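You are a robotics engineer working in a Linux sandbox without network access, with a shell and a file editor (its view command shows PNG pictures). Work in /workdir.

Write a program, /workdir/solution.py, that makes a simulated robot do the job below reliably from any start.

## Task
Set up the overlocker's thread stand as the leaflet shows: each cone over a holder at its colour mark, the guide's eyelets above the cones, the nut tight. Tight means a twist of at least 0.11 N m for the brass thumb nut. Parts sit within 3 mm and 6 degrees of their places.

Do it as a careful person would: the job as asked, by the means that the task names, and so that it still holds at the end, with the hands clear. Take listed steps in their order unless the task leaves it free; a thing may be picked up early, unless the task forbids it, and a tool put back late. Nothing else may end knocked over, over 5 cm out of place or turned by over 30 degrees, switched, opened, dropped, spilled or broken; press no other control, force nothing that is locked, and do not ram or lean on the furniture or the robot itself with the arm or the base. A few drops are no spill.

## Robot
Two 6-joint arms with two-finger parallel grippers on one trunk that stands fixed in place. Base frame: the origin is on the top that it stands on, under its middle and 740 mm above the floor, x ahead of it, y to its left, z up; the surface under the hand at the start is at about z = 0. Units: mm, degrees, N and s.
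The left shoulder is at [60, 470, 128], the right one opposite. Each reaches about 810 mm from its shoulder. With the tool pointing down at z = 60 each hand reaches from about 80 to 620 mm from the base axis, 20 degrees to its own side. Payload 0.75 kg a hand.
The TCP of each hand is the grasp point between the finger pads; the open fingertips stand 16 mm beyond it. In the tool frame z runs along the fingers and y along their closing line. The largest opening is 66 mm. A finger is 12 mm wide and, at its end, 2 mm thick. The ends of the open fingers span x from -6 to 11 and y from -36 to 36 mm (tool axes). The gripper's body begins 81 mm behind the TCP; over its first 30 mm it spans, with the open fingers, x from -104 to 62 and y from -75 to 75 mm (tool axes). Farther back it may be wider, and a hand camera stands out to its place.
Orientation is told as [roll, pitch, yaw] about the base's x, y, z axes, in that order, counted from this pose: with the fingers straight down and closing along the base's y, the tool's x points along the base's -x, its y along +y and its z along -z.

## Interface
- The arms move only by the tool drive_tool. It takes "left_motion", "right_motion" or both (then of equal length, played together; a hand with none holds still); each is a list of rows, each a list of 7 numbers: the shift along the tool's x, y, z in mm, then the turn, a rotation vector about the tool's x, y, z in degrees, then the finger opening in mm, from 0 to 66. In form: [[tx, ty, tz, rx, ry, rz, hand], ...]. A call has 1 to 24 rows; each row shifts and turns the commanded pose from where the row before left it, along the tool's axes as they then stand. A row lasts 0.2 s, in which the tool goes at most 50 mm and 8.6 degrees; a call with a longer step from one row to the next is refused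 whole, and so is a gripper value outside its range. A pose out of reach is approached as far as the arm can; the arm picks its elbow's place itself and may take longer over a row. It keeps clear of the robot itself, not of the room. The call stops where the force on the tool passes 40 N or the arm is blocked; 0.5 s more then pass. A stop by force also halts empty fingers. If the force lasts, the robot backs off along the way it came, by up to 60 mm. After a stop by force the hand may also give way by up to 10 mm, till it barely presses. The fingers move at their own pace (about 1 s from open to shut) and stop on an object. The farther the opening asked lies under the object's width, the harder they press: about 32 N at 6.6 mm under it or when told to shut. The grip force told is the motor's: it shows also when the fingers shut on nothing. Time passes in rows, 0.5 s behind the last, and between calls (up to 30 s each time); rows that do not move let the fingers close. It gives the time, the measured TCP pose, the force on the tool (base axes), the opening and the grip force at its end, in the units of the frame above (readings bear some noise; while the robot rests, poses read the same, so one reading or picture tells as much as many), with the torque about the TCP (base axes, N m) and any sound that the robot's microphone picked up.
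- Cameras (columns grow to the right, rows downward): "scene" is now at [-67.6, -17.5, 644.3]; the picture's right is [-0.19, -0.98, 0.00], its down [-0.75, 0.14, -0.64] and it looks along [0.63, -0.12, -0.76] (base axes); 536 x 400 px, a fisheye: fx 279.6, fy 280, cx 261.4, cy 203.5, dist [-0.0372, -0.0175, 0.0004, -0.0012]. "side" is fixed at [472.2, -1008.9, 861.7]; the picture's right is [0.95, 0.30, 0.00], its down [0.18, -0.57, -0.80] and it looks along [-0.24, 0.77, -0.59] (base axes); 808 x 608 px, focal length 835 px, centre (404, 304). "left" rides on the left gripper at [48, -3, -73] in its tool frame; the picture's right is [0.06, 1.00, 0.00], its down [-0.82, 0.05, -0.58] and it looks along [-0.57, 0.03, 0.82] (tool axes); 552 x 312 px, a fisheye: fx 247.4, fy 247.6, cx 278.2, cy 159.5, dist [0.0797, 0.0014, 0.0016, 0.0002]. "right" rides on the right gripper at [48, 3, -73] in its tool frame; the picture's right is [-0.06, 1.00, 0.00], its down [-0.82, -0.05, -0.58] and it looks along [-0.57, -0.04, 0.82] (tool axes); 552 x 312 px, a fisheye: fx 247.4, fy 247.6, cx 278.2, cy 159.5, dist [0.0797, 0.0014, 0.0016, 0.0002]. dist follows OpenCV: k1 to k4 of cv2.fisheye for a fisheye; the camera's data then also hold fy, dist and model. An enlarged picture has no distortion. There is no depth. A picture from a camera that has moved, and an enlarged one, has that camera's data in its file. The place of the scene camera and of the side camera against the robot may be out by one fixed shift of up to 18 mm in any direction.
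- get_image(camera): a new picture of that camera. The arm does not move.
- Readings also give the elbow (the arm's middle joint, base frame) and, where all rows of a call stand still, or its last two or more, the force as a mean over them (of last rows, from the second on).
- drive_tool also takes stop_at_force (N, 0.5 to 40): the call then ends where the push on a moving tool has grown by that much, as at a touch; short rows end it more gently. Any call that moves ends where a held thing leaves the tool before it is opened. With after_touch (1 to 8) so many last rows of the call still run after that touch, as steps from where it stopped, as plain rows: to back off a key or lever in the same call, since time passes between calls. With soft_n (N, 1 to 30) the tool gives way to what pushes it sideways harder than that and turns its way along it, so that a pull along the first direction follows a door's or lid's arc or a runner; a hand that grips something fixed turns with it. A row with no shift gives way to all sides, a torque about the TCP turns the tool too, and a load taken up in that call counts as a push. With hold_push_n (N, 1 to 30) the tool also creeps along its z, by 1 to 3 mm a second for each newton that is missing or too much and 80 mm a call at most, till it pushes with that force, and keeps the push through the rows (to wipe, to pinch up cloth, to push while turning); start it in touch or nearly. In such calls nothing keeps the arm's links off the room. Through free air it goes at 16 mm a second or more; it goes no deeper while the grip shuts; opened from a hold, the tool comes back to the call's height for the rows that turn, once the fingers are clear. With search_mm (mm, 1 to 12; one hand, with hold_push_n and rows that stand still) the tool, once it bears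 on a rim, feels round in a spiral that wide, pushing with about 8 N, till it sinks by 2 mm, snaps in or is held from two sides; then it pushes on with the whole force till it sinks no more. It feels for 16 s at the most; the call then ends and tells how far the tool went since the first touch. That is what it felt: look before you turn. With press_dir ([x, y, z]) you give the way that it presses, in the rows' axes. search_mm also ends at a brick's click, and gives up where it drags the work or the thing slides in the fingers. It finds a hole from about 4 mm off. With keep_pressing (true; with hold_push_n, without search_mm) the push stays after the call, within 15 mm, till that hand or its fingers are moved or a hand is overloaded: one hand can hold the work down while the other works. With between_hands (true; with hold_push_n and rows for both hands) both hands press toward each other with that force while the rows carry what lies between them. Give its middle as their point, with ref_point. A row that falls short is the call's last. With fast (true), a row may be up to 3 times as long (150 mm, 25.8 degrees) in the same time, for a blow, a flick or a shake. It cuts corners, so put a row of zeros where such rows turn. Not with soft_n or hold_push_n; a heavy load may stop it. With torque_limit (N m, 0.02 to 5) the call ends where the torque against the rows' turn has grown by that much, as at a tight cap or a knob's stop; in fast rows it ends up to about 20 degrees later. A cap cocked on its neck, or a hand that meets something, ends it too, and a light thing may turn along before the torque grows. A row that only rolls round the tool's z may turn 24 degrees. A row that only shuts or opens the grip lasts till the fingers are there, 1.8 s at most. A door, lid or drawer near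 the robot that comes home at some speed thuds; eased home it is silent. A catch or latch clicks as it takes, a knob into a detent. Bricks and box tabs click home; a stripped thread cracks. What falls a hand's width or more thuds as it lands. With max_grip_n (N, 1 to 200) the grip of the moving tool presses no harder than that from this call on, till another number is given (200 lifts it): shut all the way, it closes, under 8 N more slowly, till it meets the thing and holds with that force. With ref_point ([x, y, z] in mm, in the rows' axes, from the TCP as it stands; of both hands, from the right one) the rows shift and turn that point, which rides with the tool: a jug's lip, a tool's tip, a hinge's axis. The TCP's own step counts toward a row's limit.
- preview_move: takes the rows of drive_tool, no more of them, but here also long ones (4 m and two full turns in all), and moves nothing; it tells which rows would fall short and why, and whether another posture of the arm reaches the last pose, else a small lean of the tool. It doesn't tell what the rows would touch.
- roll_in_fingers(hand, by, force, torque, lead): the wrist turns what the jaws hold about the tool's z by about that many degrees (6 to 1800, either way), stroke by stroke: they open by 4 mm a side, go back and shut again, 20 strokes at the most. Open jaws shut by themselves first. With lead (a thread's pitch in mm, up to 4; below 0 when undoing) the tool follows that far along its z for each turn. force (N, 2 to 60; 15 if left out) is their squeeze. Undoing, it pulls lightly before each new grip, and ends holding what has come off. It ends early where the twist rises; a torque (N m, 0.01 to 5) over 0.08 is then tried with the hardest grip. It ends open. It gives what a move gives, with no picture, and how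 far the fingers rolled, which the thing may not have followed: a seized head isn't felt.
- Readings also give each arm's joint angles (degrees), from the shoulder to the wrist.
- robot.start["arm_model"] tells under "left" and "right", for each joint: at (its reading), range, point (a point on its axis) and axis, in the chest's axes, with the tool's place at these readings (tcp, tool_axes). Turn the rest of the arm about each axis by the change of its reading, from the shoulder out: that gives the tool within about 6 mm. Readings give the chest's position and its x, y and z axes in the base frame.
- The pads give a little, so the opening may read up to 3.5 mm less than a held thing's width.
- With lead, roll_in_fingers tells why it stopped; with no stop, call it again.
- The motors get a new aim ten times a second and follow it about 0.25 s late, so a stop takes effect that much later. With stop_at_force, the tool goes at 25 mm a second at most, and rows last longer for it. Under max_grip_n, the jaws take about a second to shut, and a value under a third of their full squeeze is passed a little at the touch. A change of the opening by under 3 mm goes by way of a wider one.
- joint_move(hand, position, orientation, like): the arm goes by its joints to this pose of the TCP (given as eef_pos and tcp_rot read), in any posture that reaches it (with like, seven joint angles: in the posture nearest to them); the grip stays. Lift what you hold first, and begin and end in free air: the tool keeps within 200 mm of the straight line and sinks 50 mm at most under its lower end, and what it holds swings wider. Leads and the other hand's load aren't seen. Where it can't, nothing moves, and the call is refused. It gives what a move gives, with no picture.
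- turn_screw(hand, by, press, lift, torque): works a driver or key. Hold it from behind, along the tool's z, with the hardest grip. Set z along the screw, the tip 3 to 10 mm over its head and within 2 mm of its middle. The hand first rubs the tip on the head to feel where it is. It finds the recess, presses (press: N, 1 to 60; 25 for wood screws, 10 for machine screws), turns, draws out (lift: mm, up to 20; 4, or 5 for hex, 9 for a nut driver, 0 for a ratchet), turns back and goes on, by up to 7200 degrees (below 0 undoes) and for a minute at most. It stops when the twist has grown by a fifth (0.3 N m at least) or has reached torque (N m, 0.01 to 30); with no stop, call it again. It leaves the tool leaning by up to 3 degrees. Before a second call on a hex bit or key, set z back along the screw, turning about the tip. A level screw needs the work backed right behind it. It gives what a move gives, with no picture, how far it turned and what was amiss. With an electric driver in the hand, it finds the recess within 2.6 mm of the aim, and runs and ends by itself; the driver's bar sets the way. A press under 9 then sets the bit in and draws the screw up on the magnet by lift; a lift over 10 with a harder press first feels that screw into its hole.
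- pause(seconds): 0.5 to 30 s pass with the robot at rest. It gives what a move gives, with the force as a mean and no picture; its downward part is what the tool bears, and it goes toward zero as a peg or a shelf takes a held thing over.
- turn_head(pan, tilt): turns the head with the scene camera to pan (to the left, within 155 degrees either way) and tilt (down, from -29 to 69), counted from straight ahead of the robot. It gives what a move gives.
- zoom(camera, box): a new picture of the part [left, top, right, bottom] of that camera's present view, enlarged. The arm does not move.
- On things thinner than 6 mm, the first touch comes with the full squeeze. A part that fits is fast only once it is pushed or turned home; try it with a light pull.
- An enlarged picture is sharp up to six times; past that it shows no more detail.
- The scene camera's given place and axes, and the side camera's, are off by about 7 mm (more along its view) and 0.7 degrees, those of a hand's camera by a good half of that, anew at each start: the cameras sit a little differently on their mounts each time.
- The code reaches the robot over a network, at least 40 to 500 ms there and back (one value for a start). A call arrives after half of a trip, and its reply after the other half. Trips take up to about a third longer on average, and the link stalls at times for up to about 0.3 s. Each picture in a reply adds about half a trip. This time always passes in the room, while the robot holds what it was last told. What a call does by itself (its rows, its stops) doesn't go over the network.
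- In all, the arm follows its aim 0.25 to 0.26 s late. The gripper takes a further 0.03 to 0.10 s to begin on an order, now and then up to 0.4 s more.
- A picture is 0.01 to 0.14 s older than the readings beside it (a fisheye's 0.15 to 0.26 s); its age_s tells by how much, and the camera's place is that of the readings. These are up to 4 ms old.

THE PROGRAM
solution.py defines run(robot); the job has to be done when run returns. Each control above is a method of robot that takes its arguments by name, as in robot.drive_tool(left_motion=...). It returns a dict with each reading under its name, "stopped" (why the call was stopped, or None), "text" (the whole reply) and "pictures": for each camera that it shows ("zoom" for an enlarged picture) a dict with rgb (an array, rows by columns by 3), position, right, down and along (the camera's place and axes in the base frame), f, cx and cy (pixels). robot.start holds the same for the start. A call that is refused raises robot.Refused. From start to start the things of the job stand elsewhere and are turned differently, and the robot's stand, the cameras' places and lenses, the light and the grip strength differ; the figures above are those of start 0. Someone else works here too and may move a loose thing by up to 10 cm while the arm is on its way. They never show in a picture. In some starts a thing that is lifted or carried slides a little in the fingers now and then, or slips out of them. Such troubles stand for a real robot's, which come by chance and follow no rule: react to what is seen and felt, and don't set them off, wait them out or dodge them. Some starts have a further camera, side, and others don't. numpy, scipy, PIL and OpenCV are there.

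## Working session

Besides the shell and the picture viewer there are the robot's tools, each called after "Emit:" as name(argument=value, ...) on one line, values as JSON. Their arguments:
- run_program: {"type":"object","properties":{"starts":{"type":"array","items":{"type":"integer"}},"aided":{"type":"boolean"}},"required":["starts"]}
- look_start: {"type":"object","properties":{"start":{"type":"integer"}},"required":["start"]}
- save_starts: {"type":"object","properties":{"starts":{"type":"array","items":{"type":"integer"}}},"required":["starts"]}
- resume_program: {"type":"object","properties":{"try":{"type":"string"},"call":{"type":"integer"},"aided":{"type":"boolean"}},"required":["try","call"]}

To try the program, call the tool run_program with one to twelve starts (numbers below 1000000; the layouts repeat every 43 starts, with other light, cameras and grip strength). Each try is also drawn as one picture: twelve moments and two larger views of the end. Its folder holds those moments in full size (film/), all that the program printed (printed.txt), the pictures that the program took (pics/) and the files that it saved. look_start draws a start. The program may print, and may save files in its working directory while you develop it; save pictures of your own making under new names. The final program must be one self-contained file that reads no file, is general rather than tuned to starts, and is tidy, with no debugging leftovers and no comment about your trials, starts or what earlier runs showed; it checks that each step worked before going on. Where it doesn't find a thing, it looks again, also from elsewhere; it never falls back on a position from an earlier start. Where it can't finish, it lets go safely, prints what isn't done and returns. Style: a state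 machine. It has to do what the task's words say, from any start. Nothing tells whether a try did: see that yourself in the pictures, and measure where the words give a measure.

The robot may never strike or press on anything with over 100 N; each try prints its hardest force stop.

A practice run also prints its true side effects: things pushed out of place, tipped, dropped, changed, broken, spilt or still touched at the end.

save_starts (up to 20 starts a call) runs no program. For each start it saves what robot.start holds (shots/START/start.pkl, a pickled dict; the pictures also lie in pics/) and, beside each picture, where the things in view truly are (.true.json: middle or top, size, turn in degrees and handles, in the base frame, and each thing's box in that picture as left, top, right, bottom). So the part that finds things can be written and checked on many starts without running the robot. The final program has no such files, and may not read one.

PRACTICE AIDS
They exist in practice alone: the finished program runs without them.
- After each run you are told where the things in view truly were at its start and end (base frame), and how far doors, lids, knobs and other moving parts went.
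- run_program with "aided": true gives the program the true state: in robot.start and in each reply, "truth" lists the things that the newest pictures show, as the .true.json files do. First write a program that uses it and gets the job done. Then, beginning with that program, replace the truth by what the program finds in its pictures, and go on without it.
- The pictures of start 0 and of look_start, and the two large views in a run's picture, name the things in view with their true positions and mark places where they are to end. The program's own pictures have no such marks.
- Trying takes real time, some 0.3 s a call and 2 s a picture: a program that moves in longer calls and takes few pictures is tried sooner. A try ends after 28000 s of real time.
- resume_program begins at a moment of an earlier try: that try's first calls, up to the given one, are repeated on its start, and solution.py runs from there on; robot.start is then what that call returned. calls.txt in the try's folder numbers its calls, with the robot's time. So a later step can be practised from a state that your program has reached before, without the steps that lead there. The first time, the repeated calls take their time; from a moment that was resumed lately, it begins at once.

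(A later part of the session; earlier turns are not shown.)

```bash
cd /workdir; cat src/c_parts.py src/d_chain.py src/e_arm.py
```

```text
# --------------------------------------------------------------------------------- the parts
# The stand's frame lies on the table under the socket, x away from the robot and y to its left.
# A part's frame lies under its middle and is turned like the stand's once the part is in place.

PLATE_TOP, SOCKET_TOP, PIN_TOP = 16.0, 38.0, 76.0
PIN_X, MARK_X, PIN_YS = -60.0, -98.0, (117.0, 39.0, -39.0, -117.0)
RACK_TOP, RACK_FLOOR, RACK_HOLE_Y = 22.0, 4.0, 35.0
LOWER_SHOULDER, LOWER_TOP = 90.0, 110.0
UPPER_SHOULDER, UPPER_TENON, UPPER_TOP = 70.0, 83.0, 99.0
GUIDE_TOP, NUT_TOP, HOLDER_TOP, CONE_TOP = 14.0, 12.0, 40.0, 110.0
THREAD_LENGTH = 5.0     # the nut drops onto the stud till it is this far over the guide


def plate_shape():
    shape = Shape(2.5)
    shape.box((-42.6, 0, PLATE_TOP / 2), (124.5, 329.3, PLATE_TOP), 3, BRIGHT)
    for y in PIN_YS:
        shape.rectangle((MARK_X, y, PLATE_TOP + 0.3), (9, 40), DARK)
        shape.lathe([(3, PLATE_TOP), (3, PIN_TOP - 2), (2.1, PIN_TOP)], (PIN_X, y), DARK, weight=0.5)
    for y in (150, -150):
        shape.circle(vec(7, y, PLATE_TOP + 0.3), 3.7, DARK)
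    shape.box((0, 0, (SOCKET_TOP + PLATE_TOP) / 2), (26, 31.7, SOCKET_TOP - PLATE_TOP), 2,
              weight=0.3, foot=False)
    shape.rectangle((0, 0, SOCKET_TOP), (12.7, 18.7), DARK)
    return shape


def rack_shape():
    shape = Shape(2)
    shape.box((0, 0, RACK_TOP / 2), (50, 130, RACK_TOP), 2, crease=True)
    return shape


def leaflet_shape():
    """The leaflet's board on its easel; the frame lies at the middle of its lower edge."""
    shape, face = Shape(5), unit(vec(-265, 0, 148))
    corners = [(0, 210.5, 1), (0, -210.5, 1), (148, -210.5, 265), (148, 210.5, 265)]
    for a, b, out in zip(corners, np.roll(corners, -1, 0), (-UP, -Y_AXIS, UP, Y_AXIS)):
        shape.line(a, b, face, face + 1e-3 * out, 0, BRIGHT)
    shape.hull(corners + [(190, 210.5, 0), (190, -210.5, 0)])
    return shape


def holder_shape():
    shape = Shape(1.5)
    shape.lathe([(23, 0), (23, 14), (18, HOLDER_TOP)], creases={2: BRIGHT})
    shape.circle(vec(0, 0, HOLDER_TOP), 3.5, DARK)
    return shape


def cone_shape():
    shape = Shape(2)
    shape.lathe([(29.2, 0), (28.3, 6.3)])
    shape.lathe([(29.25, 6.3), (21, 97.8)], creases={1: EITHER})
    shape.lathe([(13, 97.8), (11, CONE_TOP)], creases={1: BRIGHT})
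    shape.circle(vec(0, 0, CONE_TOP), 7.9, DARK)
    return shape


def lower_shape():
    shape = Shape(1)
    shape.box((0, 0, LOWER_SHOULDER / 2), (12, 18, LOWER_SHOULDER), crease=True)
    shape.box((0, 0, (LOWER_SHOULDER + LOWER_TOP - 1) / 2), (6, 12, LOWER_TOP - 1 - LOWER_SHOULDER),
              crease=True, foot=False)
    shape.rectangle((0, 0, LOWER_TOP), (4, 10), EITHER)
    return shape


def upper_shape():
    shape = Shape(1)
    shape.box((0, 0, UPPER_SHOULDER / 2), (11.8, 17.8, UPPER_SHOULDER), 0.8, crease=True)
    shape.box((0, 0, (UPPER_SHOULDER + UPPER_TENON - 1) / 2), (6, 12, UPPER_TENON - 1 - UPPER_SHOULDER),
              crease=True, foot=False)
    shape.lathe([(2.5, UPPER_TENON), (2.5, UPPER_TOP - 1), (1.5, UPPER_TOP)])
    return shape


def guide_shape():
    shape = Shape(2)
    shape.box((0, 0, GUIDE_TOP / 2), (16, 260, GUIDE_TOP), 2)
    shape.rectangle((0, 0, GUIDE_TOP), (6.7, 12.7), DARK)
    for y in PIN_YS:
        shape.lathe([(7, 3), (7, 9)], (PIN_X, y), creases={1: EITHER})
        shape.circle(vec(PIN_X, y, 9), 2.8, EITHER)
        shape.box((-30.5, y, 5.3), (44, 5, 4.7))
    return shape


def nut_shape():
    shape = Shape(1)
    shape.lathe([(11, 0), (11.4, 0.4), (11.4, NUT_TOP - 0.4), (11, NUT_TOP)], creases={3: EITHER})
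    shape.circle(vec(0, 0, NUT_TOP), 2.75, DARK)
    return shape


def finger_outline(opening):
    """The edges of the fingertips that the hand's own camera sees, in the tool's frame."""
    shape, face = Shape(1.5), unit(vec(48, 0, -80))
    for side in (1, -1):
        for a, b, out in (((7.13, -0.08, 15.96), (-1.5, -0.08, 15.99), (0, -1, 0)),
                          ((-2.0, 0.08, 15.49), (-16.54, 4.12, -25), (-1, -1, 0)),
                          ((7.83, 3.71, 15.66), (13.24, 14.09, -10), (1, 0, 1))):
            a, b = (vec(x, side * (opening / 2 + y), z) for x, y, z in (a, b))
            shape.line(a, b, face, face + 1e-3 * vec(*out) * (1, side, 1), 0, DARK)
    return shape


def finger_solids(opening):
    """What the fingers hide from the hand's own camera."""
    shape = Shape()
    tip = [(x, y, 16) for x in (-2, 8) for y in (0, 3.7)]
    tip += [(-16.5, 4.1, -25), (13.3, 14.1, -10), (13, 3, -10)]
    tip += [(x, y, -60) for x in (-28, 23) for y in (7, 34)]
    for side in (1, -1):
        for corners in (tip, itertools.product((-20, 19), (6, 50), (-24, -70))):
            shape.hull([(x, side * (opening / 2 + y), z) for x, y, z in corners])
    return shape


# Colours against the plate's white: brightness, red over green and green over blue, as logarithms,
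# and how far each may stray.
TINTS = {"white": ((0.0, 0.0, 0.0), (0.25, 0.08, 0.09)),
         "table": ((-0.5, 0.26, 0.33), (0.35, 0.07, 0.11)),
         "beech": ((-0.3, 0.2, 0.34), (0.1, 0.04, 0.08)),
         "grey": ((-0.5, 0.0, -0.03), (0.25, 0.08, 0.12)),
         "brass": ((-0.35, 0.17, 0.75), (0.4, 0.07, 0.22)),
         "yellow": ((-0.25, 0.21, 1.3), (0.4, 0.12, 0.45)),
         "teal": ((-0.5, -0.75, -0.06), (0.4, 0.3, 0.15)),
         "black": ((-1.5, 0.03, -0.02), (0.45, 0.12, 0.14)),
         "red": ((-0.45, 0.95, 0.1), (0.4, 0.3, 0.16))}
THREADS = ("yellow", "teal", "black", "red")


def likeness(colours, white, tint):
    """How much colours are like a tint, from 0 to 1."""
    ratio = np.log((colours + 12) / (white + 12))
    features = np.stack([ratio.max(-1), ratio[..., 0] - ratio[..., 1],
                         ratio[..., 1] - ratio[..., 2]], -1)
    middle, spread = TINTS[tint]
    return np.exp(-0.5 * np.sum(((features - middle) / spread) ** 2, -1))


class Kind:
    """A sort of thing: its shape, and points of it or beside it with the tint they show."""

    def __init__(self, name, shape, tints, size, period):
        self.name, self.shape, self.size = name, shape, size
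        self.period = period        # the turn after which it looks the same; 0 for a round thing
        self.tints = {tint: np.array(points, float) for tint, points in tints.items()}


class PartKind(Kind):
    """A sort of part. It is gripped at the point pinch, where it has these widths along x and y.

    Its foot begins to go into the stand at the height mouth, and comes to rest at the height seat."""

    def __init__(self, name, shape, tints, size, period, pinch, widths, mouth=0.0, seat=0.0):
        super().__init__(name, shape, tints, size, period)
        self.pinch, self.widths, self.mouth, self.seat = vec(*pinch), widths, mouth, seat
        points = shape.edges(vec(-500, 0, 500))[:, :3]
        self.height = points[:, 2].max()
        self.outline = points[np.unique((points / 9).round(), True, axis=0)[1]]
        self.fallen = []            # the sorts that it makes when it lies on its side
        self.rest = np.eye(4)       # for those, the pose of the part's own frame

    def width(self, turn):
        """The width between the fingers for a tool that heads so far off the part's x."""
        return self.widths[abs(wrap(turn, 180)) < 45]

    def may_lie(self, slope=0.0, rolls=(0,)):
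        """Adds the ways it lies when fallen: its top toward x, sloping down, rolled about its axis."""
        for roll in rolls:
            rest = pose(rotation=rot(Y_AXIS * (90 + slope))) @ upright(0, 0, -self.height / 2, roll)
            rest[2, 3] -= Posed(self.shape, rest).edges(500 * UP)[:, 2].min()
            tint, width, pinch = next(iter(self.tints)), self.width(roll), apply(rest, self.pinch)
            xs = self.height * np.linspace(-0.35, 0.2, 5)
            beside = [(x, side * (0.7 * width + 9), pinch[2]) for x in xs for side in (1, -1)]
            tints = {tint: [(x, 0, 1.3 * pinch[2]) for x in xs], "not " + tint: beside}
            lying = PartKind(self.name, Posed(self.shape, rest), tints, self.size, 360,
                             (pinch[0], 0, max(pinch[2], 9.5)), (None, width))
            lying.rest = rest
            self.fallen.append(lying)
        return self


def along_y(ys, x, z):
    return [(x, y, z) for y in ys]


def cone_kind(tint):
    body = [(-10, y, z) for y in (-12, 0, 12) for z in (25, 50, 75)]
    beside = along_y((-38, 38), 0, 45) + [(-11, 0, 106), (-42, 0, 0)]
    return PartKind(tint + " cone", cone_shape(), {tint: body, "not " + tint: beside},
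                    66, 0, pinch=84 * UP, widths=(45, 45), mouth=PIN_TOP, seat=PLATE_TOP).may_lie(5.2)


PLATE = Kind("plate", plate_shape(), {
    "white": [(x, y, 16) for x in (-85, -35, 8) for y in (-155, -80, 25, 80, 155)],
    "table": [(x, y, 0) for x in (-117, 48) for y in (-140, 0, 140)] + along_y((-185, 185), -42, 0)},
    180, 360)
LEAFLET = Kind("leaflet", leaflet_shape(), {
    "white": [(0.56 * z, y, z) for y in (-203, 203) for z in (20, 90, 160, 240)]
    + along_y((-150, -50, 50, 150), 4, 7),
    "table": along_y((-180, -60, 60, 180), -10, 0),
    "not white": [(0.56 * z, y, z) for y in (-232, 232) for z in (160, 240)]}, 250, 360)
HOLDER = PartKind("holder", holder_shape(), {
    "white": [(0, -11, 40), (0, 11, 40), (11, 0, 40), (-11, 0, 40), (-19, 0, 25)],
    "not white": [(0, -32, 20), (0, 32, 20), (34, 0, 40), (-34, 0, 0)]},
    36, 0, pinch=14 * UP, widths=(46, 46), mouth=PIN_TOP, seat=PLATE_TOP).may_lie(9)
CONES = {tint: cone_kind(tint) for tint in THREADS}
LOWER = PartKind("lower mast", lower_shape(), {"grey": [(0, 0, z) for z in (40, 60, 80, 100)]},
                 40, 180, pinch=75 * UP, widths=(12, 18), mouth=SOCKET_TOP,
                 seat=PLATE_TOP).may_lie(rolls=(0, 90))
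UPPER = PartKind("upper mast", upper_shape(), {"black": [(0, 0, z) for z in (30, 45, 60)]},
                 40, 180, pinch=50 * UP, widths=(12, 18), mouth=LOWER.seat + LOWER_TOP,
                 seat=LOWER.seat + LOWER_SHOULDER).may_lie(rolls=(0, 90))
GUIDE = PartKind("guide", guide_shape(), {
    "grey": along_y((-120, -85, -50, -18, 18, 50, 85, 120), 0, 11),
    "table": along_y((-80, 0, 80), -26, 0) + along_y((-146, 146), 0, 7)},
    145, 360, pinch=9.5 * UP, widths=(16, None), mouth=UPPER.seat + UPPER_TOP,
    seat=UPPER.seat + UPPER_SHOULDER)
NUT = PartKind("nut", nut_shape(), {
    "brass": [(*(6.5 * level(a))[:2], NUT_TOP) for a in range(0, 360, 60)],
    "not brass": [(*(21 * level(a))[:2], 6) for a in range(0, 360, 60)]},
    22, 0, pinch=9.5 * UP, widths=(23.6, 23.6), mouth=GUIDE.mouth,
    seat=GUIDE.seat + GUIDE_TOP + THREAD_LENGTH).may_lie()
# What the guide and the nut go onto, with its frame at the tip of the stud.
MATES = {kind: Shape().add(first.shape, UP * (first.seat - kind.mouth))
         .add(second.shape, UP * (second.seat - kind.mouth))
         for kind, first, second in ((GUIDE, LOWER, UPPER), (NUT, UPPER, GUIDE))}
IN_RACK = {LOWER: pose((0, RACK_HOLE_Y, RACK_FLOOR)), UPPER: pose((0, -RACK_HOLE_Y, RACK_FLOOR))}
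EMPTY_RACK = rack_shape()
RACK = Kind("rack", rack_shape().add(LOWER.shape, IN_RACK[LOWER][:3, 3])
            .add(UPPER.shape, IN_RACK[UPPER][:3, 3]), {
    "beech": [(x, y, RACK_TOP) for x in (-18, 18) for y in (-55, -10, 10, 55)],
    "not beech": along_y((-40, 0, 40), -36, 0) + along_y((-80, 80), 0, 0),
    "black": [(0, -RACK_HOLE_Y, z) for z in (35, 50, 65)]}, 95, 360)


# ---------------------------------------------------------------------------------- the arms

JOINTS = [0, 1, 3, 4, 5, 6]     # the third of the seven readings is no joint
ELBOW_STRAIGHT = 11.3           # the elbow's reading at the arm's full stretch


class Chain:
    """The kinematics of one arm."""

    def __init__(self, model, chest):
        self.zero = np.array(model["at"], float)[JOINTS]
        self.limits = np.array(model["range"], float)[JOINTS]
        self.points = apply(chest, np.array(model["point"])[JOINTS])
        self.axes = unit(np.array(model["axis"])[JOINTS] @ chest[:3, :3].T)
        axes = Rotation.from_matrix(np.array(model["tool_axes"]).T).as_matrix()
        self.tool = chest @ pose(model["tcp"], axes)
        self.shoulder, elbow, wrist = self.points[[1, 2, 4]]
        self.stretch = norm(elbow - self.shoulder) + norm(wrist - elbow)
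        self.wrist = apply(inv(self.tool), wrist)
        self.skew = np.array([np.cross(np.eye(3), axis) for axis in self.axes])

    def frames(self, q):
        """The tool's pose, and a point on each joint's axis and that axis."""
        angles = np.radians(q - self.zero)[:, None, None]
        turns = np.eye(3) + np.sin(angles) * self.skew + (1 - np.cos(angles)) * self.skew @ self.skew
        rotation, shift, points, axes = np.eye(3), np.zeros(3), [], []
        for turn, point, axis in zip(turns, self.points, self.axes):
            points.append(rotation @ point + shift)
            axes.append(rotation @ axis)
            rotation = rotation @ turn
            shift = points[-1] - rotation @ point
        return pose(shift, rotation) @ self.tool, np.array(points), np.array(axes)

    def forward(self, q):
        return self.frames(q)[0]

    def jacobian(self, q):
        """The tool's pose, and its shift (mm) and turn (degrees) for a degree of each joint."""
        tool, points, axes = self.frames(q)
        return tool, np.c_[np.radians(np.cross(axes, tool[:3, 3] - points)), axes].T

    def slack(self, tool):
        """How far the arm is from its full stretch with the tool at this pose."""
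        return self.stretch - norm(apply(tool, self.wrist) - self.shoulder)

    def forearm(self, tool):
        """Points along the forearm with the tool at this pose."""
        wrist = apply(tool, self.wrist)
        back = self.shoulder - wrist
        rise = math.sqrt(max(0, self.stretch ** 2 - back @ back))
        elbow = (back + rise * unit(UP - unit(back) * unit(back)[2])) / 2
        return wrist + np.outer((0.17, 0.34, 0.51), elbow)

    def posture(self, tool):
        """Rough joint angles for a tool pose, with the elbow up."""
        out = apply(tool, self.wrist) - self.shoulder
        bend = 2 * math.degrees(math.acos(min(1.0, norm(out) / self.stretch)))
        upper = math.degrees(math.atan2(norm(out[:2]), out[2])) - bend / 2
        pitch = math.degrees(math.atan2(tool[:3, 2] @ level(heading(out)), tool[2, 2])) % 360
        side = math.copysign(1, self.shoulder[1])
        return vec(-side * heading(out), upper - ELBOW_STRAIGHT, bend + ELBOW_STRAIGHT, 0,
                   max(15, pitch - upper - bend), side * wrap(heading(-tool[:3, 0]) - heading(out)))

    def inverse(self, target, seed=None):
        """The joint angles near seed that give a tool pose, or None."""
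        q = self.posture(target) if seed is None else np.array(seed, float)
        for _ in range(30 if self.slack(target) > 0 else 0):
            tool, jacobian = self.jacobian(q)
            miss = np.r_[target[:3, 3] - tool[:3, 3], rotvec(target[:3, :3] @ tool[:3, :3].T)]
            if np.abs(miss).max() < 2e-3:
                return q
            step = np.linalg.solve(jacobian.T @ jacobian + 1e-5 * np.eye(6), jacobian.T @ miss)
            q += step * min(1.0, 20 / np.abs(step).max())
            q[2] = max(q[2], ELBOW_STRAIGHT + 0.5)
        return None


def read_tool(reply, hand):
    turn = Rotation.from_euler("xyz", reply[hand + "_tcp_rot"], degrees=True).as_matrix()
    return pose(reply[hand + "_eef_pos"], turn @ TOOL_DOWN)


class Trouble(Exception):
    """A step did not work out."""


class Stopped(Trouble):
    """A move ended early."""


OPEN = 66.0
ROW_MM, ROW_DEGREES, CALL_ROWS = 32.0, 7.0, 24
# How far friction and weight hold each joint off its aim while it turns up and while it turns
# down: a fixed share, and a share for each 100 mm of the lever at which the hand hangs.
LAG = np.array([[-0.13, -0.55, 0.15, -0.22, -0.3, -0.12], [0.18, 0.15, 1.0, 0.16, 0.15, 0.18]])
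LAG_BY_LEVER = np.array([[0, 0.13, 0, 0.3, 0.3, 0], [0, 0.43, 0, 0.3, 0.3, 0]])
STEERING = [0, 4, 1]    # in fine work the foot and the wrist steer, and the shoulder lowers


class Arm:
    """One arm with its camera. It takes true poses in the table's frame.

    The joints' zero points, the camera's mount and the arm's foot are calibrated against what
    the camera sees of the fingers and of the stand."""

    def __init__(self, robot, hand):
        self.robot, self.hand = robot, hand
        start = robot.start
        self.chain = Chain(start["arm_model"][hand], pose(start["chest position"]))
        self.read(start)
        self.lens = View(start["pictures"][hand])
        self.told_mount = inv(read_tool(start, hand)) @ self.lens.pose
        self.mount, self.offsets, self.foot = self.told_mount, np.zeros(6), np.zeros(3)
        self.finger_fits, self.sightings = [], []
        self.learnt_lag = np.zeros((2, 6))
        self.aim, self.aim_opening = self.q, OPEN
        self.failures = collections.Counter()   # by the kind of part and the lean of the grip

    def read(self, reply):
        told = np.array(reply[self.hand + "_joint angles"], float)[JOINTS]
        q = self.chain.inverse(read_tool(reply, self.hand), told)
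        self.q = told if q is None else q
        self.opening = reply[self.hand + "_opening"]
        self.force = vec(*reply[self.hand + "_ft_force"])
        self.torque = vec(*reply[self.hand + "_torque"])
        self.reply = reply
        return reply

    def tool_at(self, q):
        return shifted(self.chain.forward(q + self.offsets), self.foot)

    @property
    def tool(self):
        return self.tool_at(self.q)

    def calibrate(self):
        """Fits the joints' zero points, the camera's mount and the foot to all that was seen."""
        def whitener(information, floor):
            spread = 0.5 * np.linalg.inv(information) + np.diag(np.square(floor))
            return np.linalg.cholesky(np.linalg.inv(spread)).T

        floor = vec(0.4, 0.4, 0.4, 0.08, 0.08, 0.08)
        fingers = [(inv(f.pose), whitener(f.information, 0.3 * floor)) for f in self.finger_fits]
        stands = [(q, seen, stand, whitener(information, floor * (0.2 if q is self.sightings[-1][0] else 1)))
                  for q, seen, stand, information in self.sightings]

        def misses(x):
            self.offsets, self.mount, self.foot = x[:6], self.told_mount @ twist(x[6:12]), x[12:]
            rows = [x / np.r_[np.full(6, 3.0), 6, 6, 6, 0.6, 0.6, 0.6, 12, 12, 1.5]]
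            rows += [weigh @ untwist(seen @ inv(self.mount)) for seen, weigh in fingers]
            rows += [weigh @ untwist(seen @ inv(self.tool_at(q) @ self.mount) @ stand)
                     for q, seen, stand, weigh in stands]
            return np.concatenate(rows)

        x = np.r_[self.offsets, untwist(inv(self.told_mount) @ self.mount), self.foot]
        for _ in range(3):
            miss = misses(x)
            slope = np.array([misses(x + 0.01 * step) - miss for step in np.eye(len(x))]).T / 0.01
            weight = np.ones(len(miss))
            for _ in range(4):
                step = np.linalg.lstsq(slope * weight[:, None], -miss * weight, rcond=None)[0]
                weight = (1 + ((miss + slope @ step) / 3) ** 2) ** -0.5
            x = x + step
            if np.abs(step).max() < 0.3:
                break
        misses(x)

    def solve(self, tool, seed=None):
        """The joint readings that put the tool at a true pose, or None."""
        q = self.chain.inverse(shifted(tool, -self.foot), None if seed is None else seed + self.offsets)
        return None if q is None else q - self.offsets

    def slack(self, tool):
        """How far the arm is from its full stretch with the tool at a true pose."""
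        return self.chain.slack(shifted(tool, -self.foot))

    def drawn_in(self, tool, distance, slack=4.0):
        """The pose moved toward the shoulder by this much, or as much more as brings it in reach."""
        inward = unit((self.chain.shoulder - tool[:3, 3]) * (1, 1, 0))
        distance = min(distance, max(0, norm((self.chain.shoulder - tool[:3, 3])[:2]) - 230))
        while self.slack(shifted(tool, inward * distance)) < slack and distance < 300:
            distance += 5
        return shifted(tool, inward * distance)

    def band(self, q):
        """The two ends of the range in which friction holds each joint off its aim."""
        tool, points, axes = self.chain.frames(q)
        lever = np.sum(np.cross(UP, apply(tool, (0, 0, -100)) - points) * axes, 1) / 100
        return LAG + LAG_BY_LEVER * lever + self.learnt_lag

    def drive(self, aims, opening=None, **options):
        """Plays one row for each set of aimed joint angles."""
        self.aim_opening = self.aim_opening if opening is None else opening
        aims = self.paced(aims)
        for first in range(0, len(aims), CALL_ROWS):
            poses = [self.chain.forward(q) for q in [self.aim, *aims[first:first + CALL_ROWS]]]
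            rows = [[*untwist(inv(a) @ b).tolist(), float(self.aim_opening)]
                    for a, b in zip(poses, poses[1:])]
            reply = self.read(self.robot.drive_tool(**{self.hand + "_motion": rows}, **options))
            self.aim = self.q if reply["stopped"] else aims[first + len(rows) - 1]
            if reply["stopped"]:
                raise Stopped(reply["stopped"])

    def aims_for(self, path):
        """Aims that lead the joints along a path, their friction allowed for."""
        aims, q, lag = [], self.q, self.q - self.aim
        for ahead in path:
            lag = np.clip(lag - 12 * (ahead - q), *self.band(ahead))
            aims.append(ahead - lag)
            q = ahead
        return aims

    def joints_for(self, tools):
        path = [self.q]
        for tool in tools:
            path.append(self.solve(tool, path[-1]))
            if path[-1] is None:
                raise Trouble(f"the {self.hand} arm cannot reach {tool[:3, 3].round()}")
        return path[1:]

    def paced(self, aims):
        """The same aims, with more between those that lie too far apart for one row."""
        out, ahead = [self.aim], list(aims)
        while ahead:
            step = untwist(inv(self.chain.forward(out[-1])) @ self.chain.forward(ahead[0]))
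            if norm(step[:3]) > 48 or norm(step[3:]) > 8.3:
                ahead.insert(0, (out[-1] + ahead[0]) / 2)
            else:
                out.append(ahead.pop(0))
        return out[1:]

    def follow(self, path, opening=None, free=True):
        """Leads the joints along a path. In free air, where they end tells of their friction."""
        aims = self.aims_for(path)
        self.drive(aims + aims[-1:], opening)
        if free and self.slack(self.tool) > 8:
            at_edge = np.abs(path[-1] - aims[-1] - self.band(path[-1])) < 1e-6
            low, high = LAG + self.learnt_lag + 0.4 * at_edge * np.clip(self.q - path[-1], -0.6, 0.6)
            half = np.maximum(high - low, 0.4 * (LAG[1] - LAG[0])) / 2
            self.learnt_lag = np.clip((low + high) / 2 + np.outer((-1, 1), half) - LAG, -1.2, 1.2)

    def between(self, a, b, share):
        """A pose on the way from a to b that swings round the shoulder."""
        ends = []
        for tool in (a, b):
            out = tool[:3, 3] - self.chain.shoulder
            own = rot(-UP * heading(out)) @ tool[:3, :3]
            yaw = heading(np.cross(own[:, 1], UP))
            ends.append(np.r_[norm(out[:2]), heading(out), tool[2, 3], yaw,
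                              rotvec(rot(-UP * yaw) @ own @ TOOL_DOWN)])
        radius, bearing, height, yaw, *lean = ends[0] + share * (ends[1] - ends[0])
        place = self.chain.shoulder * (1, 1, 0) + radius * level(bearing) + height * UP
        return pose(place, rot(UP * (bearing + yaw)) @ rot(lean) @ TOOL_DOWN)

    def route(self, corners, pace=1.0):
        """Poses, one a row, through the corners; it starts and ends gently."""
        path = []
        for a, b in zip(corners, corners[1:]):
            middle = self.between(a, b, 0.5)
            steps = [untwist(inv(p) @ q) for p, q in ((a, middle), (middle, b))]
            rows = sum(max(norm(s[:3]) / ROW_MM, norm(s[3:]) / ROW_DEGREES) for s in steps) / pace
            if rows < 1e-3:
                continue
            speeds = np.minimum(1, 0.34 * (1 + np.arange(math.ceil(rows) + 2)))
            speeds = np.minimum(speeds, speeds[::-1])
            path += [self.between(a, b, share) for share in np.cumsum(speeds) / speeds.sum()]
        return path

    def move(self, *corners, opening=None, pace=1.0, free=True):
        tools = self.route([self.tool, *corners], pace) or corners[-1:]
        self.follow(self.joints_for(tools), opening, free)

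    def steering(self, point):
        """How a point of the tool moves for a degree of each steering joint."""
        tool, jacobian = self.chain.jacobian(self.q + self.offsets)
        swing = np.cross(np.radians(jacobian[3:].T), tool[:3, :3] @ point).T
        return (jacobian[:3] + swing)[:, STEERING]

    def raised(self, tool, height):
        """The pose from which the shoulder alone lowers the tool by so much to the given one."""
        q = self.joints_for([tool])[0]
        q[1] += height / self.chain.jacobian(q)[1][2, 1]
        return self.tool_at(q)

    def creep(self, point, target, gap, tolerance):
        """Steers a point of the tool to where the shoulder alone takes it down the gap to a target."""
        for _ in range(12):
            slope = self.steering(point)
            turns = np.linalg.solve(slope, target - apply(self.tool, point))
            height = -slope[2, 2] * turns[2]
            if norm(slope[:, :2] @ turns[:2]) < tolerance and 0 < height < gap + 1.5:
                return True
            wanted = height > (gap + 1, gap + 1, gap + 1)
            wanted[:2] = np.linalg.norm(slope * turns, axis=0)[:2] > 0.5 * tolerance
            turns[2] = np.clip(gap - height, -3, 3) / slope[2, 2] * (wanted[2] or height <= 0)
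            step = np.zeros(6)
            step[STEERING] = turns * (0.8 * wanted[0], 0.8 * wanted[1], 1)
            self.follow([self.q + step])
        return False

    def lower(self, depth):
        """Lowers the shoulder's aim: the tool sinks by depth, or presses with about half as many N."""
        step = np.eye(6)[1] * -depth / self.steering(np.zeros(3))[2, 2]
        count = math.ceil(abs(depth) / 2)
        self.follow([self.q + step * (i + 1) / count for i in range(count)], free=False)

    def stir(self, point, radius, phase):
        """Leads the aim of a point of the tool once round a level circle, and back."""
        slope, aims = self.steering(point), []
        for angle in phase + np.arange(0, 361, 45):
            aims.append(self.aim.copy())
            aims[-1][STEERING] += np.linalg.solve(slope, radius * level(angle))
        self.drive(aims + [self.aim])

    def wind(self, tools, torque):
        """Turns what the fingers hold through some poses; True if it resists with this torque."""
        aims = self.aims_for(self.joints_for(tools))
        try:
            self.drive(aims + aims[-1:], torque_limit=torque)
        except Stopped as stop:
            if "torque" not in str(stop):
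                raise
            return True
        return False

    def relax(self):
        """Takes the aim to where the joints stand, so that the tool presses on nothing."""
        self.drive(list(np.linspace(self.aim, self.q - self.band(self.q).mean(0), 3)[1:]))

    def grip(self, opening):
        self.drive([self.aim], opening)

    def sync(self):
        """Gives the joints a known aim, at which they stay where they are."""
        aim = self.q - self.band(self.q).mean(0)
        told = self.chain.forward(aim)
        angles = Rotation.from_matrix(told[:3, :3] @ TOOL_DOWN).as_euler("xyz", degrees=True)
        self.read(self.robot.joint_move(hand=self.hand, position=told[:3, 3].tolist(),
                                        orientation=angles.tolist(),
                                        like=self.reply[self.hand + "_joint angles"]))
        self.aim = aim

    def parking(self):
        bearing = math.copysign(12, self.chain.shoulder[1])
        place = self.chain.shoulder * (1, 1, 0) + 240 * level(bearing) + 250 * UP
        return pose(place, tool_rotation(bearing))
```

```bash
cd /workdir; cat src/f_head.py src/g_hand.py src/h_plan.py
```

```text
# ---------------------------------------------------------------------------- finding things

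TABLE_X, TABLE_Y = (-70, 700), (-660, 660)
HEAD_VIEWS = ((0, 56), (35, 56), (-35, 56), (0, 40))


def zoom_on(robot, camera, lens, points, least):
    """An enlarged picture of some points in the camera's frame."""
    pixels = np.clip(lens.project(points), 0, lens.size)
    low, high = pixels.min(0), pixels.max(0)
    half = np.clip((high - low).max(), least, lens.size[1]) / 2
    middle = np.clip((low + high) / 2, half, lens.size - half)
    box = [int(v) for v in (*(middle - half), *(middle + half))]
    return View(robot.zoom(camera=camera, box=box)["pictures"]["zoom"])


def grown(points, margin):
    """Points that lie round the given ones by a margin."""
    return (np.reshape(points, (-1, 1, 3)) + margin * np.r_[np.eye(3), -np.eye(3)]).reshape(-1, 3)


class Eye:
    """Finds things in a camera's view: by their colours first, then by their edges, enlarged."""

    def __init__(self, robot, name):
        self.robot, self.name = robot, name
        self.view = self.soft = self.camera = self.white = None
        self.maps, self.blinds = {}, []     # blinds: what rides along and hides a part of the view

    def take_picture(self):
        self.view = View(self.robot.get_image(camera=self.name)["pictures"][self.name])
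        self.soft, self.maps = cv2.GaussianBlur(self.view.rgb, (0, 0), 0.6), {}

    def pixels(self, points):
        return self.view.project(apply(inv(self.camera), points))

    def colours(self, points):
        return View.sample(self.soft, self.pixels(points)[None])[0]

    def table_colour(self):
        points = np.mgrid[100:550:10, -400:400:10, 0:1].reshape(3, -1).T
        return np.median(self.colours(points[self.view.contains(self.pixels(points))]), 0)

    def tint_map(self, tint):
        if tint.startswith("not "):
            return 1 - self.tint_map(tint[4:])
        if tint not in self.maps:
            self.maps[tint] = likeness(self.soft, self.white, tint).astype(np.float32)
        return self.maps[tint]

    def scores(self, kind, places, yaws):
        """How well the picture's colours agree with the thing standing at each place."""
        score = np.ones(len(places))
        cos, sin = np.cos(np.radians(yaws))[:, None], np.sin(np.radians(yaws))[:, None]
        for tint, (x, y, z) in ((tint, points.T) for tint, points in kind.tints.items()):
            hopeful = np.flatnonzero(score > 0.12)
            for i in np.array_split(hopeful, 1 + len(hopeful) // 30000) if len(hopeful) else ():
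                turned_x, turned_y = cos[i] * x - sin[i] * y, sin[i] * x + cos[i] * y
                points = np.stack([turned_x, turned_y, 0 * cos[i] + z], -1) + places[i, None]
                score[i] *= View.sample(self.tint_map(tint), self.pixels(points)).mean(1)
        return score

    def proposals(self, kind, ground, count):
        """The likeliest poses of a thing; ground takes places to those where a thing can stand."""
        step = 3 if kind.size < 30 else 5 if kind.size < 100 else 7
        places = np.mgrid[slice(*TABLE_X, step), slice(*TABLE_Y, step), 0:1].reshape(3, -1).T
        places = ground(places.astype(float))
        tint, points = next(iter(kind.tints.items()))
        pixels = self.pixels(places + points.mean(0) * (kind.period > 0, 1, 1))
        nearby = cv2.dilate(self.tint_map(tint), np.ones((5, 5), np.uint8))
        likely = np.concatenate([View.sample(nearby, some[None])[0] for some in np.array_split(pixels, 6)])
        places = places[(likely > 0.25) & self.view.contains(pixels, 0)]
        if not len(places):
            return []
        sight = places - self.camera[:3, 3]
        turns = [np.degrees(np.arctan2(sight[:, 1], sight[:, 0]))]
        if kind.period:
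            span, step = 24 if kind in (PLATE, LEAFLET) else kind.period / 2, 4 if kind.size > 100 else 10
            turns = [np.full(len(places), yaw) for yaw in np.arange(-span, span, step)]
        scores = np.array([self.scores(kind, places, yaws) for yaws in turns])
        yaws, scores = np.array(turns)[scores.argmax(0), np.arange(len(places))], scores.max(0)
        found = []
        while len(found) < count and scores.max() > 0.1:
            best = scores.argmax()
            found.append(upright(*places[best], yaws[best]))
            scores[np.linalg.norm(places - places[best], axis=1) < 0.7 * kind.size] = 0
        return found

    def examine(self, kind, guess, covers=(), sigma=(15, 15, 1, 0.2, 0.2, 8)):
        """Fits a thing's edges near a guess, in an enlarged picture."""
        back, lying = inv(self.camera), isinstance(kind.shape, Posed)
        corners = apply(guess, kind.shape.edges(apply(inv(guess), self.camera[:3, 3]))[:, :3])
        views = [zoom_on(self.robot, self.name, self.view, apply(back, grown(corners, 20)), 80)]
        covers = [(shape, back @ at) for shape, at in covers] + self.blinds
        offsets = twists(sliding(26, 2, 15, 3) if lying else sliding(15, 1.5, 6 * bool(kind.period), 1.5))
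        fits = [Fit(back @ guess)]
        for turn in (0, 180) if lying or kind is GUIDE else (0,):
            middle = back @ guess @ upright(0, 0, 0, turn)
            fits += [fit(kind.shape, views, middle, sigma, covers, start=start)
                     for start in search(kind.shape, views, middle @ offsets, covers, blur=2, keep=2)]
        best = max(fits, key=lambda f: f.support * (f.count > 20))
        best.pose = self.camera @ best.pose
        return best

    def find(self, kind, count, ground, covers):
        """Up to so many things of a kind, as pairs of their support and their pose."""
        found = []
        for guess in self.proposals(kind, ground, count + 4):
            seen = self.examine(kind, guess, covers)
            if seen.support > 0.6 and all(apart(seen.pose, other) > 20 for _, other in found):
                found.append((seen.support, upright(*seen.pose[:2, 3], guess[2, 3], yaw_of(seen.pose))))
            if sum(support > 0.75 for support, _ in found) == count:
                break
        return sorted(found, key=lambda pair: -pair[0])[:count]

    def misses(self, kind, where, covers):
        """Whether a thing that should be in plain view is not there."""
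        points = apply(where, next(iter(kind.tints.values())))
        hidden = ~self.view.contains(self.pixels(points))
        for shape, at in covers:
            hidden |= shape.hides(apply(inv(at), self.camera[:3, 3]), apply(inv(at), points), 2.0)
        yaw = yaw_of(where) if kind.period else heading(where[:3, 3] - self.camera[:3, 3])
        if hidden.mean() > 0.3 or self.scores(kind, where[None, :3, 3], vec(yaw))[0] > 0.25:
            return False
        seen = self.examine(kind, where, covers)
        return seen.support < 0.55 or apart(seen.pose, where) > 7


class Head(Eye):
    def __init__(self, robot):
        super().__init__(robot, "scene")
        self.correction = np.eye(4)     # from the camera's told pose to its true one
        self.table = None               # the table's colour against the plate's

    def look(self, pan, tilt):
        self.robot.turn_head(pan=pan, tilt=tilt)
        self.take_picture()
        self.camera = self.view.pose @ self.correction

    def find_plate(self):
        """The stand's pose, or None. The plate also gives the white and the camera's true tilt."""
        table = self.colours(np.mgrid[100:450:10, -300:300:10, 0:1].reshape(3, -1).T)
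        self.white = np.median(table[table.sum(1) > np.percentile(table.sum(1), 90)], 0)
        for guess in self.proposals(PLATE, lambda places: places[places[:, 0] > 80], 3):
            seen = self.examine(PLATE, guess, sigma=(20, 20, 12, 1, 1, 8))
            if seen.support > 0.7:
                stand = upright(*seen.pose[:2, 3], 0, yaw_of(seen.pose))
                self.camera = stand @ inv(seen.pose) @ self.camera
                self.correction = inv(self.view.pose) @ self.camera
                self.white = np.median(self.colours(apply(stand, PLATE.tints["white"])), 0)
                self.table, self.maps = self.table_colour() / self.white, {}
                return stand
        return None

    def marks(self, stand):
        """The colour of the mark at each pin, from the robot's left to its right."""
        spots = [apply(stand, along_y((y - 10, y, y + 10), MARK_X, PLATE_TOP)) for y in PIN_YS]
        seen = [np.median(self.colours(points), 0) for points in spots]
        return max(itertools.permutations(THREADS),
                   key=lambda order: sum(np.log(likeness(colour, self.white, tint) + 1e-12)
                                         for colour, tint in zip(seen, order)))


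class HandEye(Eye):
    """A hand's camera as it stands now. It takes its white from the table's colour."""

    def __init__(self, arm, head):
        super().__init__(arm.robot, arm.hand)
        arm.read(self.robot.pause(seconds=0.5))
        self.take_picture()
        self.camera = arm.tool @ arm.mount
        self.white = self.table_colour() / head.table
        self.blinds = [(finger_solids(arm.opening), inv(arm.mount))]


# -------------------------------------------------------------------------- the hand cameras

def around(where, pivot, offsets):
    """Poses near where: shifted and turned by offsets in the frame pivot."""
    return pivot @ twists(offsets) @ inv(pivot) @ where


class Sight:
    """An enlarged picture from a hand's camera while the arm rests."""

    def __init__(self, arm, points):
        """It shows the points, which are given in the table's frame."""
        self.arm = arm
        seen = apply(inv(arm.tool @ arm.mount), points)
        least = np.clip(20000 / norm(seen.mean(0)), 110, 300)
        self.view = zoom_on(arm.robot, arm.hand, arm.lens, seen[seen[:, 2] > 10], least)
        before = arm.q
        arm.read(arm.robot.pause(seconds=0.5))
        self.q, self.opening = (before + arm.q) / 2, arm.opening

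    @property
    def tool(self):
        return self.arm.tool_at(self.q)

    @property
    def camera(self):
        return self.tool @ self.arm.mount

    def covers(self, things):
        back = inv(self.camera)
        fingers = finger_solids(self.opening), inv(self.arm.mount)
        return [fingers] + [(shape, back @ at) for shape, at in things]

    def find(self, shape, guess, sigma, near, things=()):
        """Fits a shape near a guess, setting out from the best of the poses near."""
        covers, back = self.covers(things), inv(self.camera)
        fits = [fit(shape, [self.view], back @ guess, sigma, covers, start=start)
                for start in search(shape, [self.view], back @ near, covers, blur=2)]
        best = max(fits, key=lambda f: f.support, default=Fit(back @ guess))
        best.pose = self.camera @ best.pose
        return best

    def fix_fingers(self):
        """Calibrates the camera's mount on the fingertips."""
        shape, guess = finger_outline(self.opening), inv(self.arm.told_mount)
        spans = [(2, 1)] * 3 if self.arm.finger_fits else [(11, 1), (11, 1), (10, 2)]
        near = inv(self.arm.mount) @ twists(grid(*spans))
        fits = [fit(shape, [self.view], guess, (5, 5, 5, 0.4, 0.4, 0.4), start=start)
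                for start in search(shape, [self.view], near, blur=2, keep=8, apart=2)]
        best = max(fits, key=lambda f: f.support, default=None)
        if best is None or best.support < 0.85:
            return False
        self.arm.finger_fits.append(best)
        self.arm.calibrate()
        return True

    def fix_stand(self, shape, stand, things):
        """Calibrates the arm on the stand, so that it is truest in its present posture."""
        guess, covers = inv(self.camera) @ stand, self.covers(things)
        span = (9, 3.5, 2)[min(len(self.arm.sightings), 2)]
        turns = np.pad(grid((span, 0.7), (span, 0.7), (span // 3 * 2, 3)), ((0, 0), (3, 0)))
        sigma = (30, 30, 30, 6, 6, 6) if len(self.arm.sightings) < 3 else (4, 4, 4, 1, 1, 1)
        starts = search(shape, [self.view], twists(turns) @ guess, covers, blur=2.5, keep=4, apart=4)
        fits = [fit(shape, [self.view], guess, sigma, covers, (10, 6, 4, 2.5, 2), start)
                for start in starts]
        best = max(fits, key=lambda f: f.support * math.sqrt(f.count), default=None)
        if best is None or best.support < 0.68 or best.count < 60:
            return False
        self.arm.sightings.append((self.q, inv(best.pose), stand, best.information))
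        self.arm.calibrate()
        return True


# ---------------------------------------------------------------------------------- planning

PINCH = vec(3, 0, 10)       # the middle of the fingertips' pads in the tool's frame
NUT_PINCH = vec(1.5, 0, 10)
HOVER = 14.0                # how far over its mouth a part is held to be looked at
MARGIN = 24.0               # the room that a way should leave round the hand and its load


def lattice(xs, ys, zs, radius):
    return [(x, y, z, radius) for x in xs for y in ys for z in zs]


HAND_BODY = np.array(
    lattice((-14, 0, 14), np.linspace(-72, 72, 11), (-90,), 10)
    + lattice((-28, 28), np.linspace(-28, 28, 5), (-90,), 10)
    + lattice((53,), (0,), (-78,), 14) + lattice((-55, -72, -88), (-12, 12), (-100, -130), 17)
    + lattice((0,), (0,), (-120, -150, -180, -205), 38), float)
FINGER = np.array(
    lattice((-2, 7), (2,), (13,), 3) + lattice((-3, 7), (5,), (3,), 5)
    + lattice((-4, 6), (8,), (-10,), 8) + lattice((-6, 6), (13,), (-27,), 12)
    + lattice((-6, 6), (15,), (-47, -67), 14), float)
TIP_GRACE = 9.0     # the fingertips may come this much nearer to what lies under them


def hand_balls(opening):
    """Balls (x, y, z, radius) that fill the gripper, in the tool's frame."""
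    finger = FINGER + (0, opening / 2, 0, 0)
    return np.r_[finger, finger * (1, -1, 1, 1), HAND_BODY]


def robot_shape(arms):
    """The head's pole and the arms' feet."""
    shape = Shape()
    shape.lathe([(52, 0), (52, 90)], weight=0)
    shape.hull([c + 30 * level(a) for c in (vec(0, 0, 60), vec(-100, 0, 640)) for a in range(0, 360, 45)])
    for arm in arms:
        shape.lathe([(104, 0), (104, 15)], arm.chain.shoulder[:2], weight=0)
        shape.lathe([(68, 0), (68, 160)], arm.chain.shoulder[:2], weight=0)
    return shape


class Room:
    """What stands in the way: the table, and shapes at their poses."""

    def __init__(self, things):
        normals, offsets = [UP[None]], [np.zeros(1)]
        for shape, at in things:
            for n, d in shape.solids:
                normals.append(n @ at[:3, :3].T)
                offsets.append(d + normals[-1] @ at[:3, 3])
        self.firsts = np.cumsum([0] + [len(d) for d in offsets[:-1]])
        self.normals = np.concatenate(normals).astype(np.float32)
        self.offsets = np.concatenate(offsets).astype(np.float32)[:, None]

    def distance(self, points, table=True):
        heights = self.normals @ points.astype(np.float32).T - self.offsets
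        return np.maximum.reduceat(heights, self.firsts)[0 if table else 1:].min(0)

    def clearance(self, arm, tool, balls):
        """The least distance to it of the forearm and of balls in the tool's frame."""
        points = np.r_[apply(tool, balls[:, :3]), arm.chain.forearm(tool)]
        points[:2 * len(FINGER), 2] += TIP_GRACE * (balls[:2 * len(FINGER), 2] > -20)
        return float((self.distance(points) - np.r_[balls[:, 3], 36, 36, 36]).min())


def ease(arm, tools, room, balls):
    """How well an arm can take these tool poses: 1 with room to spare, under 0 not at all."""
    score = min(1.0, *(arm.slack(tool) / 20 for tool in tools))
    for tool in tools:
        if score <= 0:
            return -1.0
        score = min(score, room.clearance(arm, tool, balls) / 12)
    for tool in (tools[0], tools[-1]):
        q = arm.solve(tool) if score > 0 else None
        if q is None:
            return -1.0
        limits = arm.chain.limits
        score = min(score, (q - limits[:, 0]).min() / 8, (limits[:, 1] - q).min() / 8, (q[4] - 8) / 12)
    return score


def backed(tool, distance):
    return tool @ pose((0, 0, -distance))


def find_route(arm, goal, room, balls, least_height=0.0):
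    """Corners of a low way to a pose that keeps the hand and its load clear of things."""
    start, best = arm.tool, (-math.inf, None)
    lowest = max(least_height, min(start[2, 3], goal[2, 3]))
    # Near its two ends a way may be as tight as the ends themselves are.
    ends = [(end, max(0, MARGIN - room.clearance(arm, end, balls))) for end in (start, goal)]
    for height, pull in itertools.product(lowest + np.arange(0, 260, 20), (0, 50, 110, 180)):
        cost = 0.02 * (height - lowest) + 0.015 * pull
        for first, last in [(pull, 0), (0, pull), (pull, pull)] if pull else [(0, 0)]:
            score = MARGIN - cost
            if score <= best[0]:
                continue
            corners = [arm.drawn_in(shifted(end, UP * max(0, height - end[2, 3])), inward)
                       for end, inward in ((start, first), (goal, last))] + [goal]
            for tool in arm.route([start] + corners, pace=0.6):
                grace = max(tight - 0.3 * norm((tool - end)[:3, 3]) for end, tight in ends)
                score = min(score, room.clearance(arm, tool, balls) + max(grace, 0) - cost)
                if score <= best[0] or arm.slack(tool) < min(2, arm.slack(start) - 1):
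                    break
            else:
                best = (score, corners, cost)
    if best[1] is None or best[0] + best[2] < 6:
        raise Trouble(f"the {arm.hand} arm has no free way to {goal[:3, 3].round()}")
    return best[1]


class Grip:
    """A way for an arm to hold a part: the tool heads so far off the part's x, and leans."""

    def __init__(self, arm, kind, turn, lean, shift=(0, 0, 0)):
        self.arm, self.kind, self.turn, self.lean = arm, kind, turn, lean
        self.pinch, self.pad = kind.pinch + shift, NUT_PINCH if kind is NUT else PINCH
        self.width = kind.width(turn)
        self.opening = min(OPEN, self.width + 22)
        self.standoff = max(55, kind.height - kind.pinch[2] + 30)

    def tool(self, where):
        """The tool's pose on the part that stands so."""
        return where @ pose(self.pinch, tool_rotation(self.turn, self.lean)) @ pose(-self.pad)

    def rate(self, where, room):
        """How well the part can be taken from, or left at, a pose: 1 at best, under 0 not at all."""
        tool, arm = self.tool(where), self.arm
        tools = [backed(tool, self.standoff), tool, shifted(tool, UP * lift_for(self.kind, where))]
        askew = wrap(heading(tool[:3, 1]) - 90 - heading(tool[:3, 3] - arm.chain.shoulder))
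        cost = lean_cost(self.kind, self.lean) + 0.0012 * abs(askew)
        cost += 0.004 * np.clip(50 - arm.slack(tool), 0, 50)
        return ease(arm, tools, room, hand_balls(self.opening)) * (1 - cost) * trust_in(self)


def lean_cost(kind, lean):
    return abs(lean) * (0.02 if kind is NUT else 0.005)


def trust_in(grip):
    """Less than 1 for a grip that has failed more than once."""
    return 0.7 ** max(0, grip.arm.failures[grip.kind, grip.lean] - 1)


def lift_for(kind, where):
    """How far a part must rise to be clear of its seat, the rack or the table."""
    in_seat = kind.seat > 0 and kind.seat - 4 < where[2, 3] < kind.mouth + 4
    return kind.mouth + HOVER - where[2, 3] if in_seat else 32.0


class Transfer:
    """A planned move of a part: the grip, and the pose at which the part is to end."""

    def __init__(self, score=0.0, grip=None, goal=None):
        self.score, self.grip, self.goal = score, grip, goal


def best_heading(arm, kind, where, lean, room, least):
    """For a round part: the score of the best heading of the tool, and that heading."""
    bearing = heading(where[:3, 3] - arm.chain.shoulder)
    best = (least, bearing)
    for askew in (0, 15, -15, 30, -30, 50, -50, 70, -70, 90, -90, 115, -115):
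        if best[0] < 1 - lean_cost(kind, lean) - 0.0012 * abs(askew):
            grip = Grip(arm, kind, bearing + askew - yaw_of(where), lean)
            best = max(best, (grip.rate(where, room), bearing + askew))
    return best


def plan_transfer(arms, kind, start, goal, room):
    """The best way for one arm to take a part from start to goal."""
    best = Transfer()
    leans = (0, 4, 8, 12, 16, 21) if kind is NUT else (0, 10, 20, 30, 40, 50)
    for lean, arm in itertools.product(leans, arms):
        if best.score >= 1 - lean_cost(kind, lean):
            break
        if max(norm((p[:3, 3] - arm.chain.shoulder)[:2]) for p in (start, goal)) > 620 + 3.5 * lean:
            continue
        if kind.period:
            turns = (-90, 90) + ((0, 180) if kind.widths[1] else ())
            for grip in (Grip(arm, kind, turn, sign * lean) for turn in turns for sign in (1, -1)):
                score = grip.rate(goal, room)
                if score > best.score and (score := min(score, grip.rate(start, room))) > best.score:
                    best = Transfer(score, grip, goal)
        else:
            score, last = best_heading(arm, kind, goal, lean, room, best.score)
            if score > best.score:
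                other, first = best_heading(arm, kind, start, lean, room, best.score)
                if other > best.score:
                    grip = Grip(arm, kind, first - yaw_of(start), lean)
                    best = Transfer(min(score, other), grip, upright(*goal[:3, 3], last - grip.turn))
    return best


def free_spots(kind, start, goal, room):
    """Poses on the table with room round a part, those that lie best between two poses first."""
    yaws = (0, 45, -45, 90, -90) if kind is GUIDE else (yaw_of(goal),)
    outline = kind.outline[kind.outline[:, 2] < 15] * (1, 1, 0)
    spots = []
    for x, y, yaw in itertools.product(range(70, 520, 25), range(-400, 401, 25), yaws):
        spot = upright(x, y, 0, yaw)
        gap = room.distance(apply(spot, outline) + 14 * UP, table=False).min()
        if gap > 22:
            detour = apart(spot, goal) + 0.5 * apart(spot, start)
            spots.append((detour - 4 * min(gap, 60) + 0.5 * x, spot))
    return [spot for _, spot in sorted(spots, key=lambda pair: pair[0])]


def plan_relay(arms, kind, start, goal, room, later_room):
    """The first of two transfers by way of a free spot; its score is the poorer of the two."""
    best, tried = Transfer(), []
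    for spot in free_spots(kind, start, goal, room):
        if apart(spot, start) < 30 or any(np.abs(untwist(inv(t) @ spot)).max() < 40 for t in tried):
            continue
        tried.append(spot)
        second = plan_transfer(arms, kind, spot, goal, later_room)
        if second.score > best.score:
            first = plan_transfer(arms, kind, start, spot, room)
            first.score = min(first.score, second.score)
            best = max(best, first, key=lambda transfer: transfer.score)
        if best.score > 0.85 - 0.01 * len(tried):
            break
    return best


def plan_raise(arms, kind, lying, start, goal, room):
    """The best way to stand a fallen part up on a free spot."""
    grips = [Grip(arm, lying, turn, lean * (1 if turn else -1))
             for arm in arms for turn in (0, 180) for lean in (20, 28, 35, 42, 48)]
    grips = sorted(((grip.rate(start, room), grip) for grip in grips), key=lambda pair: -pair[0])
    best = Transfer()
    for spot in free_spots(kind, start, goal, room)[:120:5]:
        for score, grip in grips:
            bearing = heading(spot[:3, 3] - grip.arm.chain.shoulder)
            for askew in (0, 45, -45, 90, -90) if score > best.score + 0.03 else ():
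                across = heading(grip.tool(inv(lying.rest))[:3, 1]) - 90
                end = upright(*spot[:3, 3], bearing + askew - across)
                both = min(score, grip.rate(end @ inv(lying.rest), room))
                if both > best.score + 0.03:
                    best = Transfer(both, grip, end)
    return best


class Stroke:
    """A way to turn the nut: the leaning hand swings round the stud, so far to either side."""

    def __init__(self, arm, lean, swing, pinch):
        self.arm, self.kind, self.lean, self.swing, self.pinch = arm, NUT, lean, swing, pinch

    def tool(self, angle, press=0.0):
        turn = tool_rotation(heading(self.pinch - self.arm.chain.shoulder) + angle, self.lean)
        return pose(self.pinch - press * UP, turn) @ pose(-NUT_PINCH)

    def arc(self, end, step=7.5, press=0.0):
        """Poses from the hand's present heading to an angle."""
        start = wrap(heading(-self.arm.tool[:3, 0]) - heading(self.pinch - self.arm.chain.shoulder))
        angles = np.linspace(start, end, math.ceil(abs(end - start) / step) + 1)
        return [self.tool(angle, press) for angle in angles[1:]]

    def rate(self, room):
        tools = [self.tool(self.swing), backed(self.tool(0), 50), self.tool(-self.swing)]
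        spare = min(1.0, *(0.5 + self.arm.slack(tool) / 80 for tool in tools))
        worth = (self.swing + 40 - 0.3 * self.lean) * spare * trust_in(self)
        return max(0, ease(self.arm, tools, room, hand_balls(40))) * worth


def plan_stroke(arms, pinch, room):
    strokes = [Stroke(arm, lean, swing, pinch)
               for arm in arms for lean in (0, 8, 15, 22, 29, 36) for swing in (56, 45, 30, 20)]
    best = max(strokes, key=lambda stroke: stroke.rate(room))
    if best.rate(room) <= 0:
        raise Trouble("the nut is out of reach")
    return best
```

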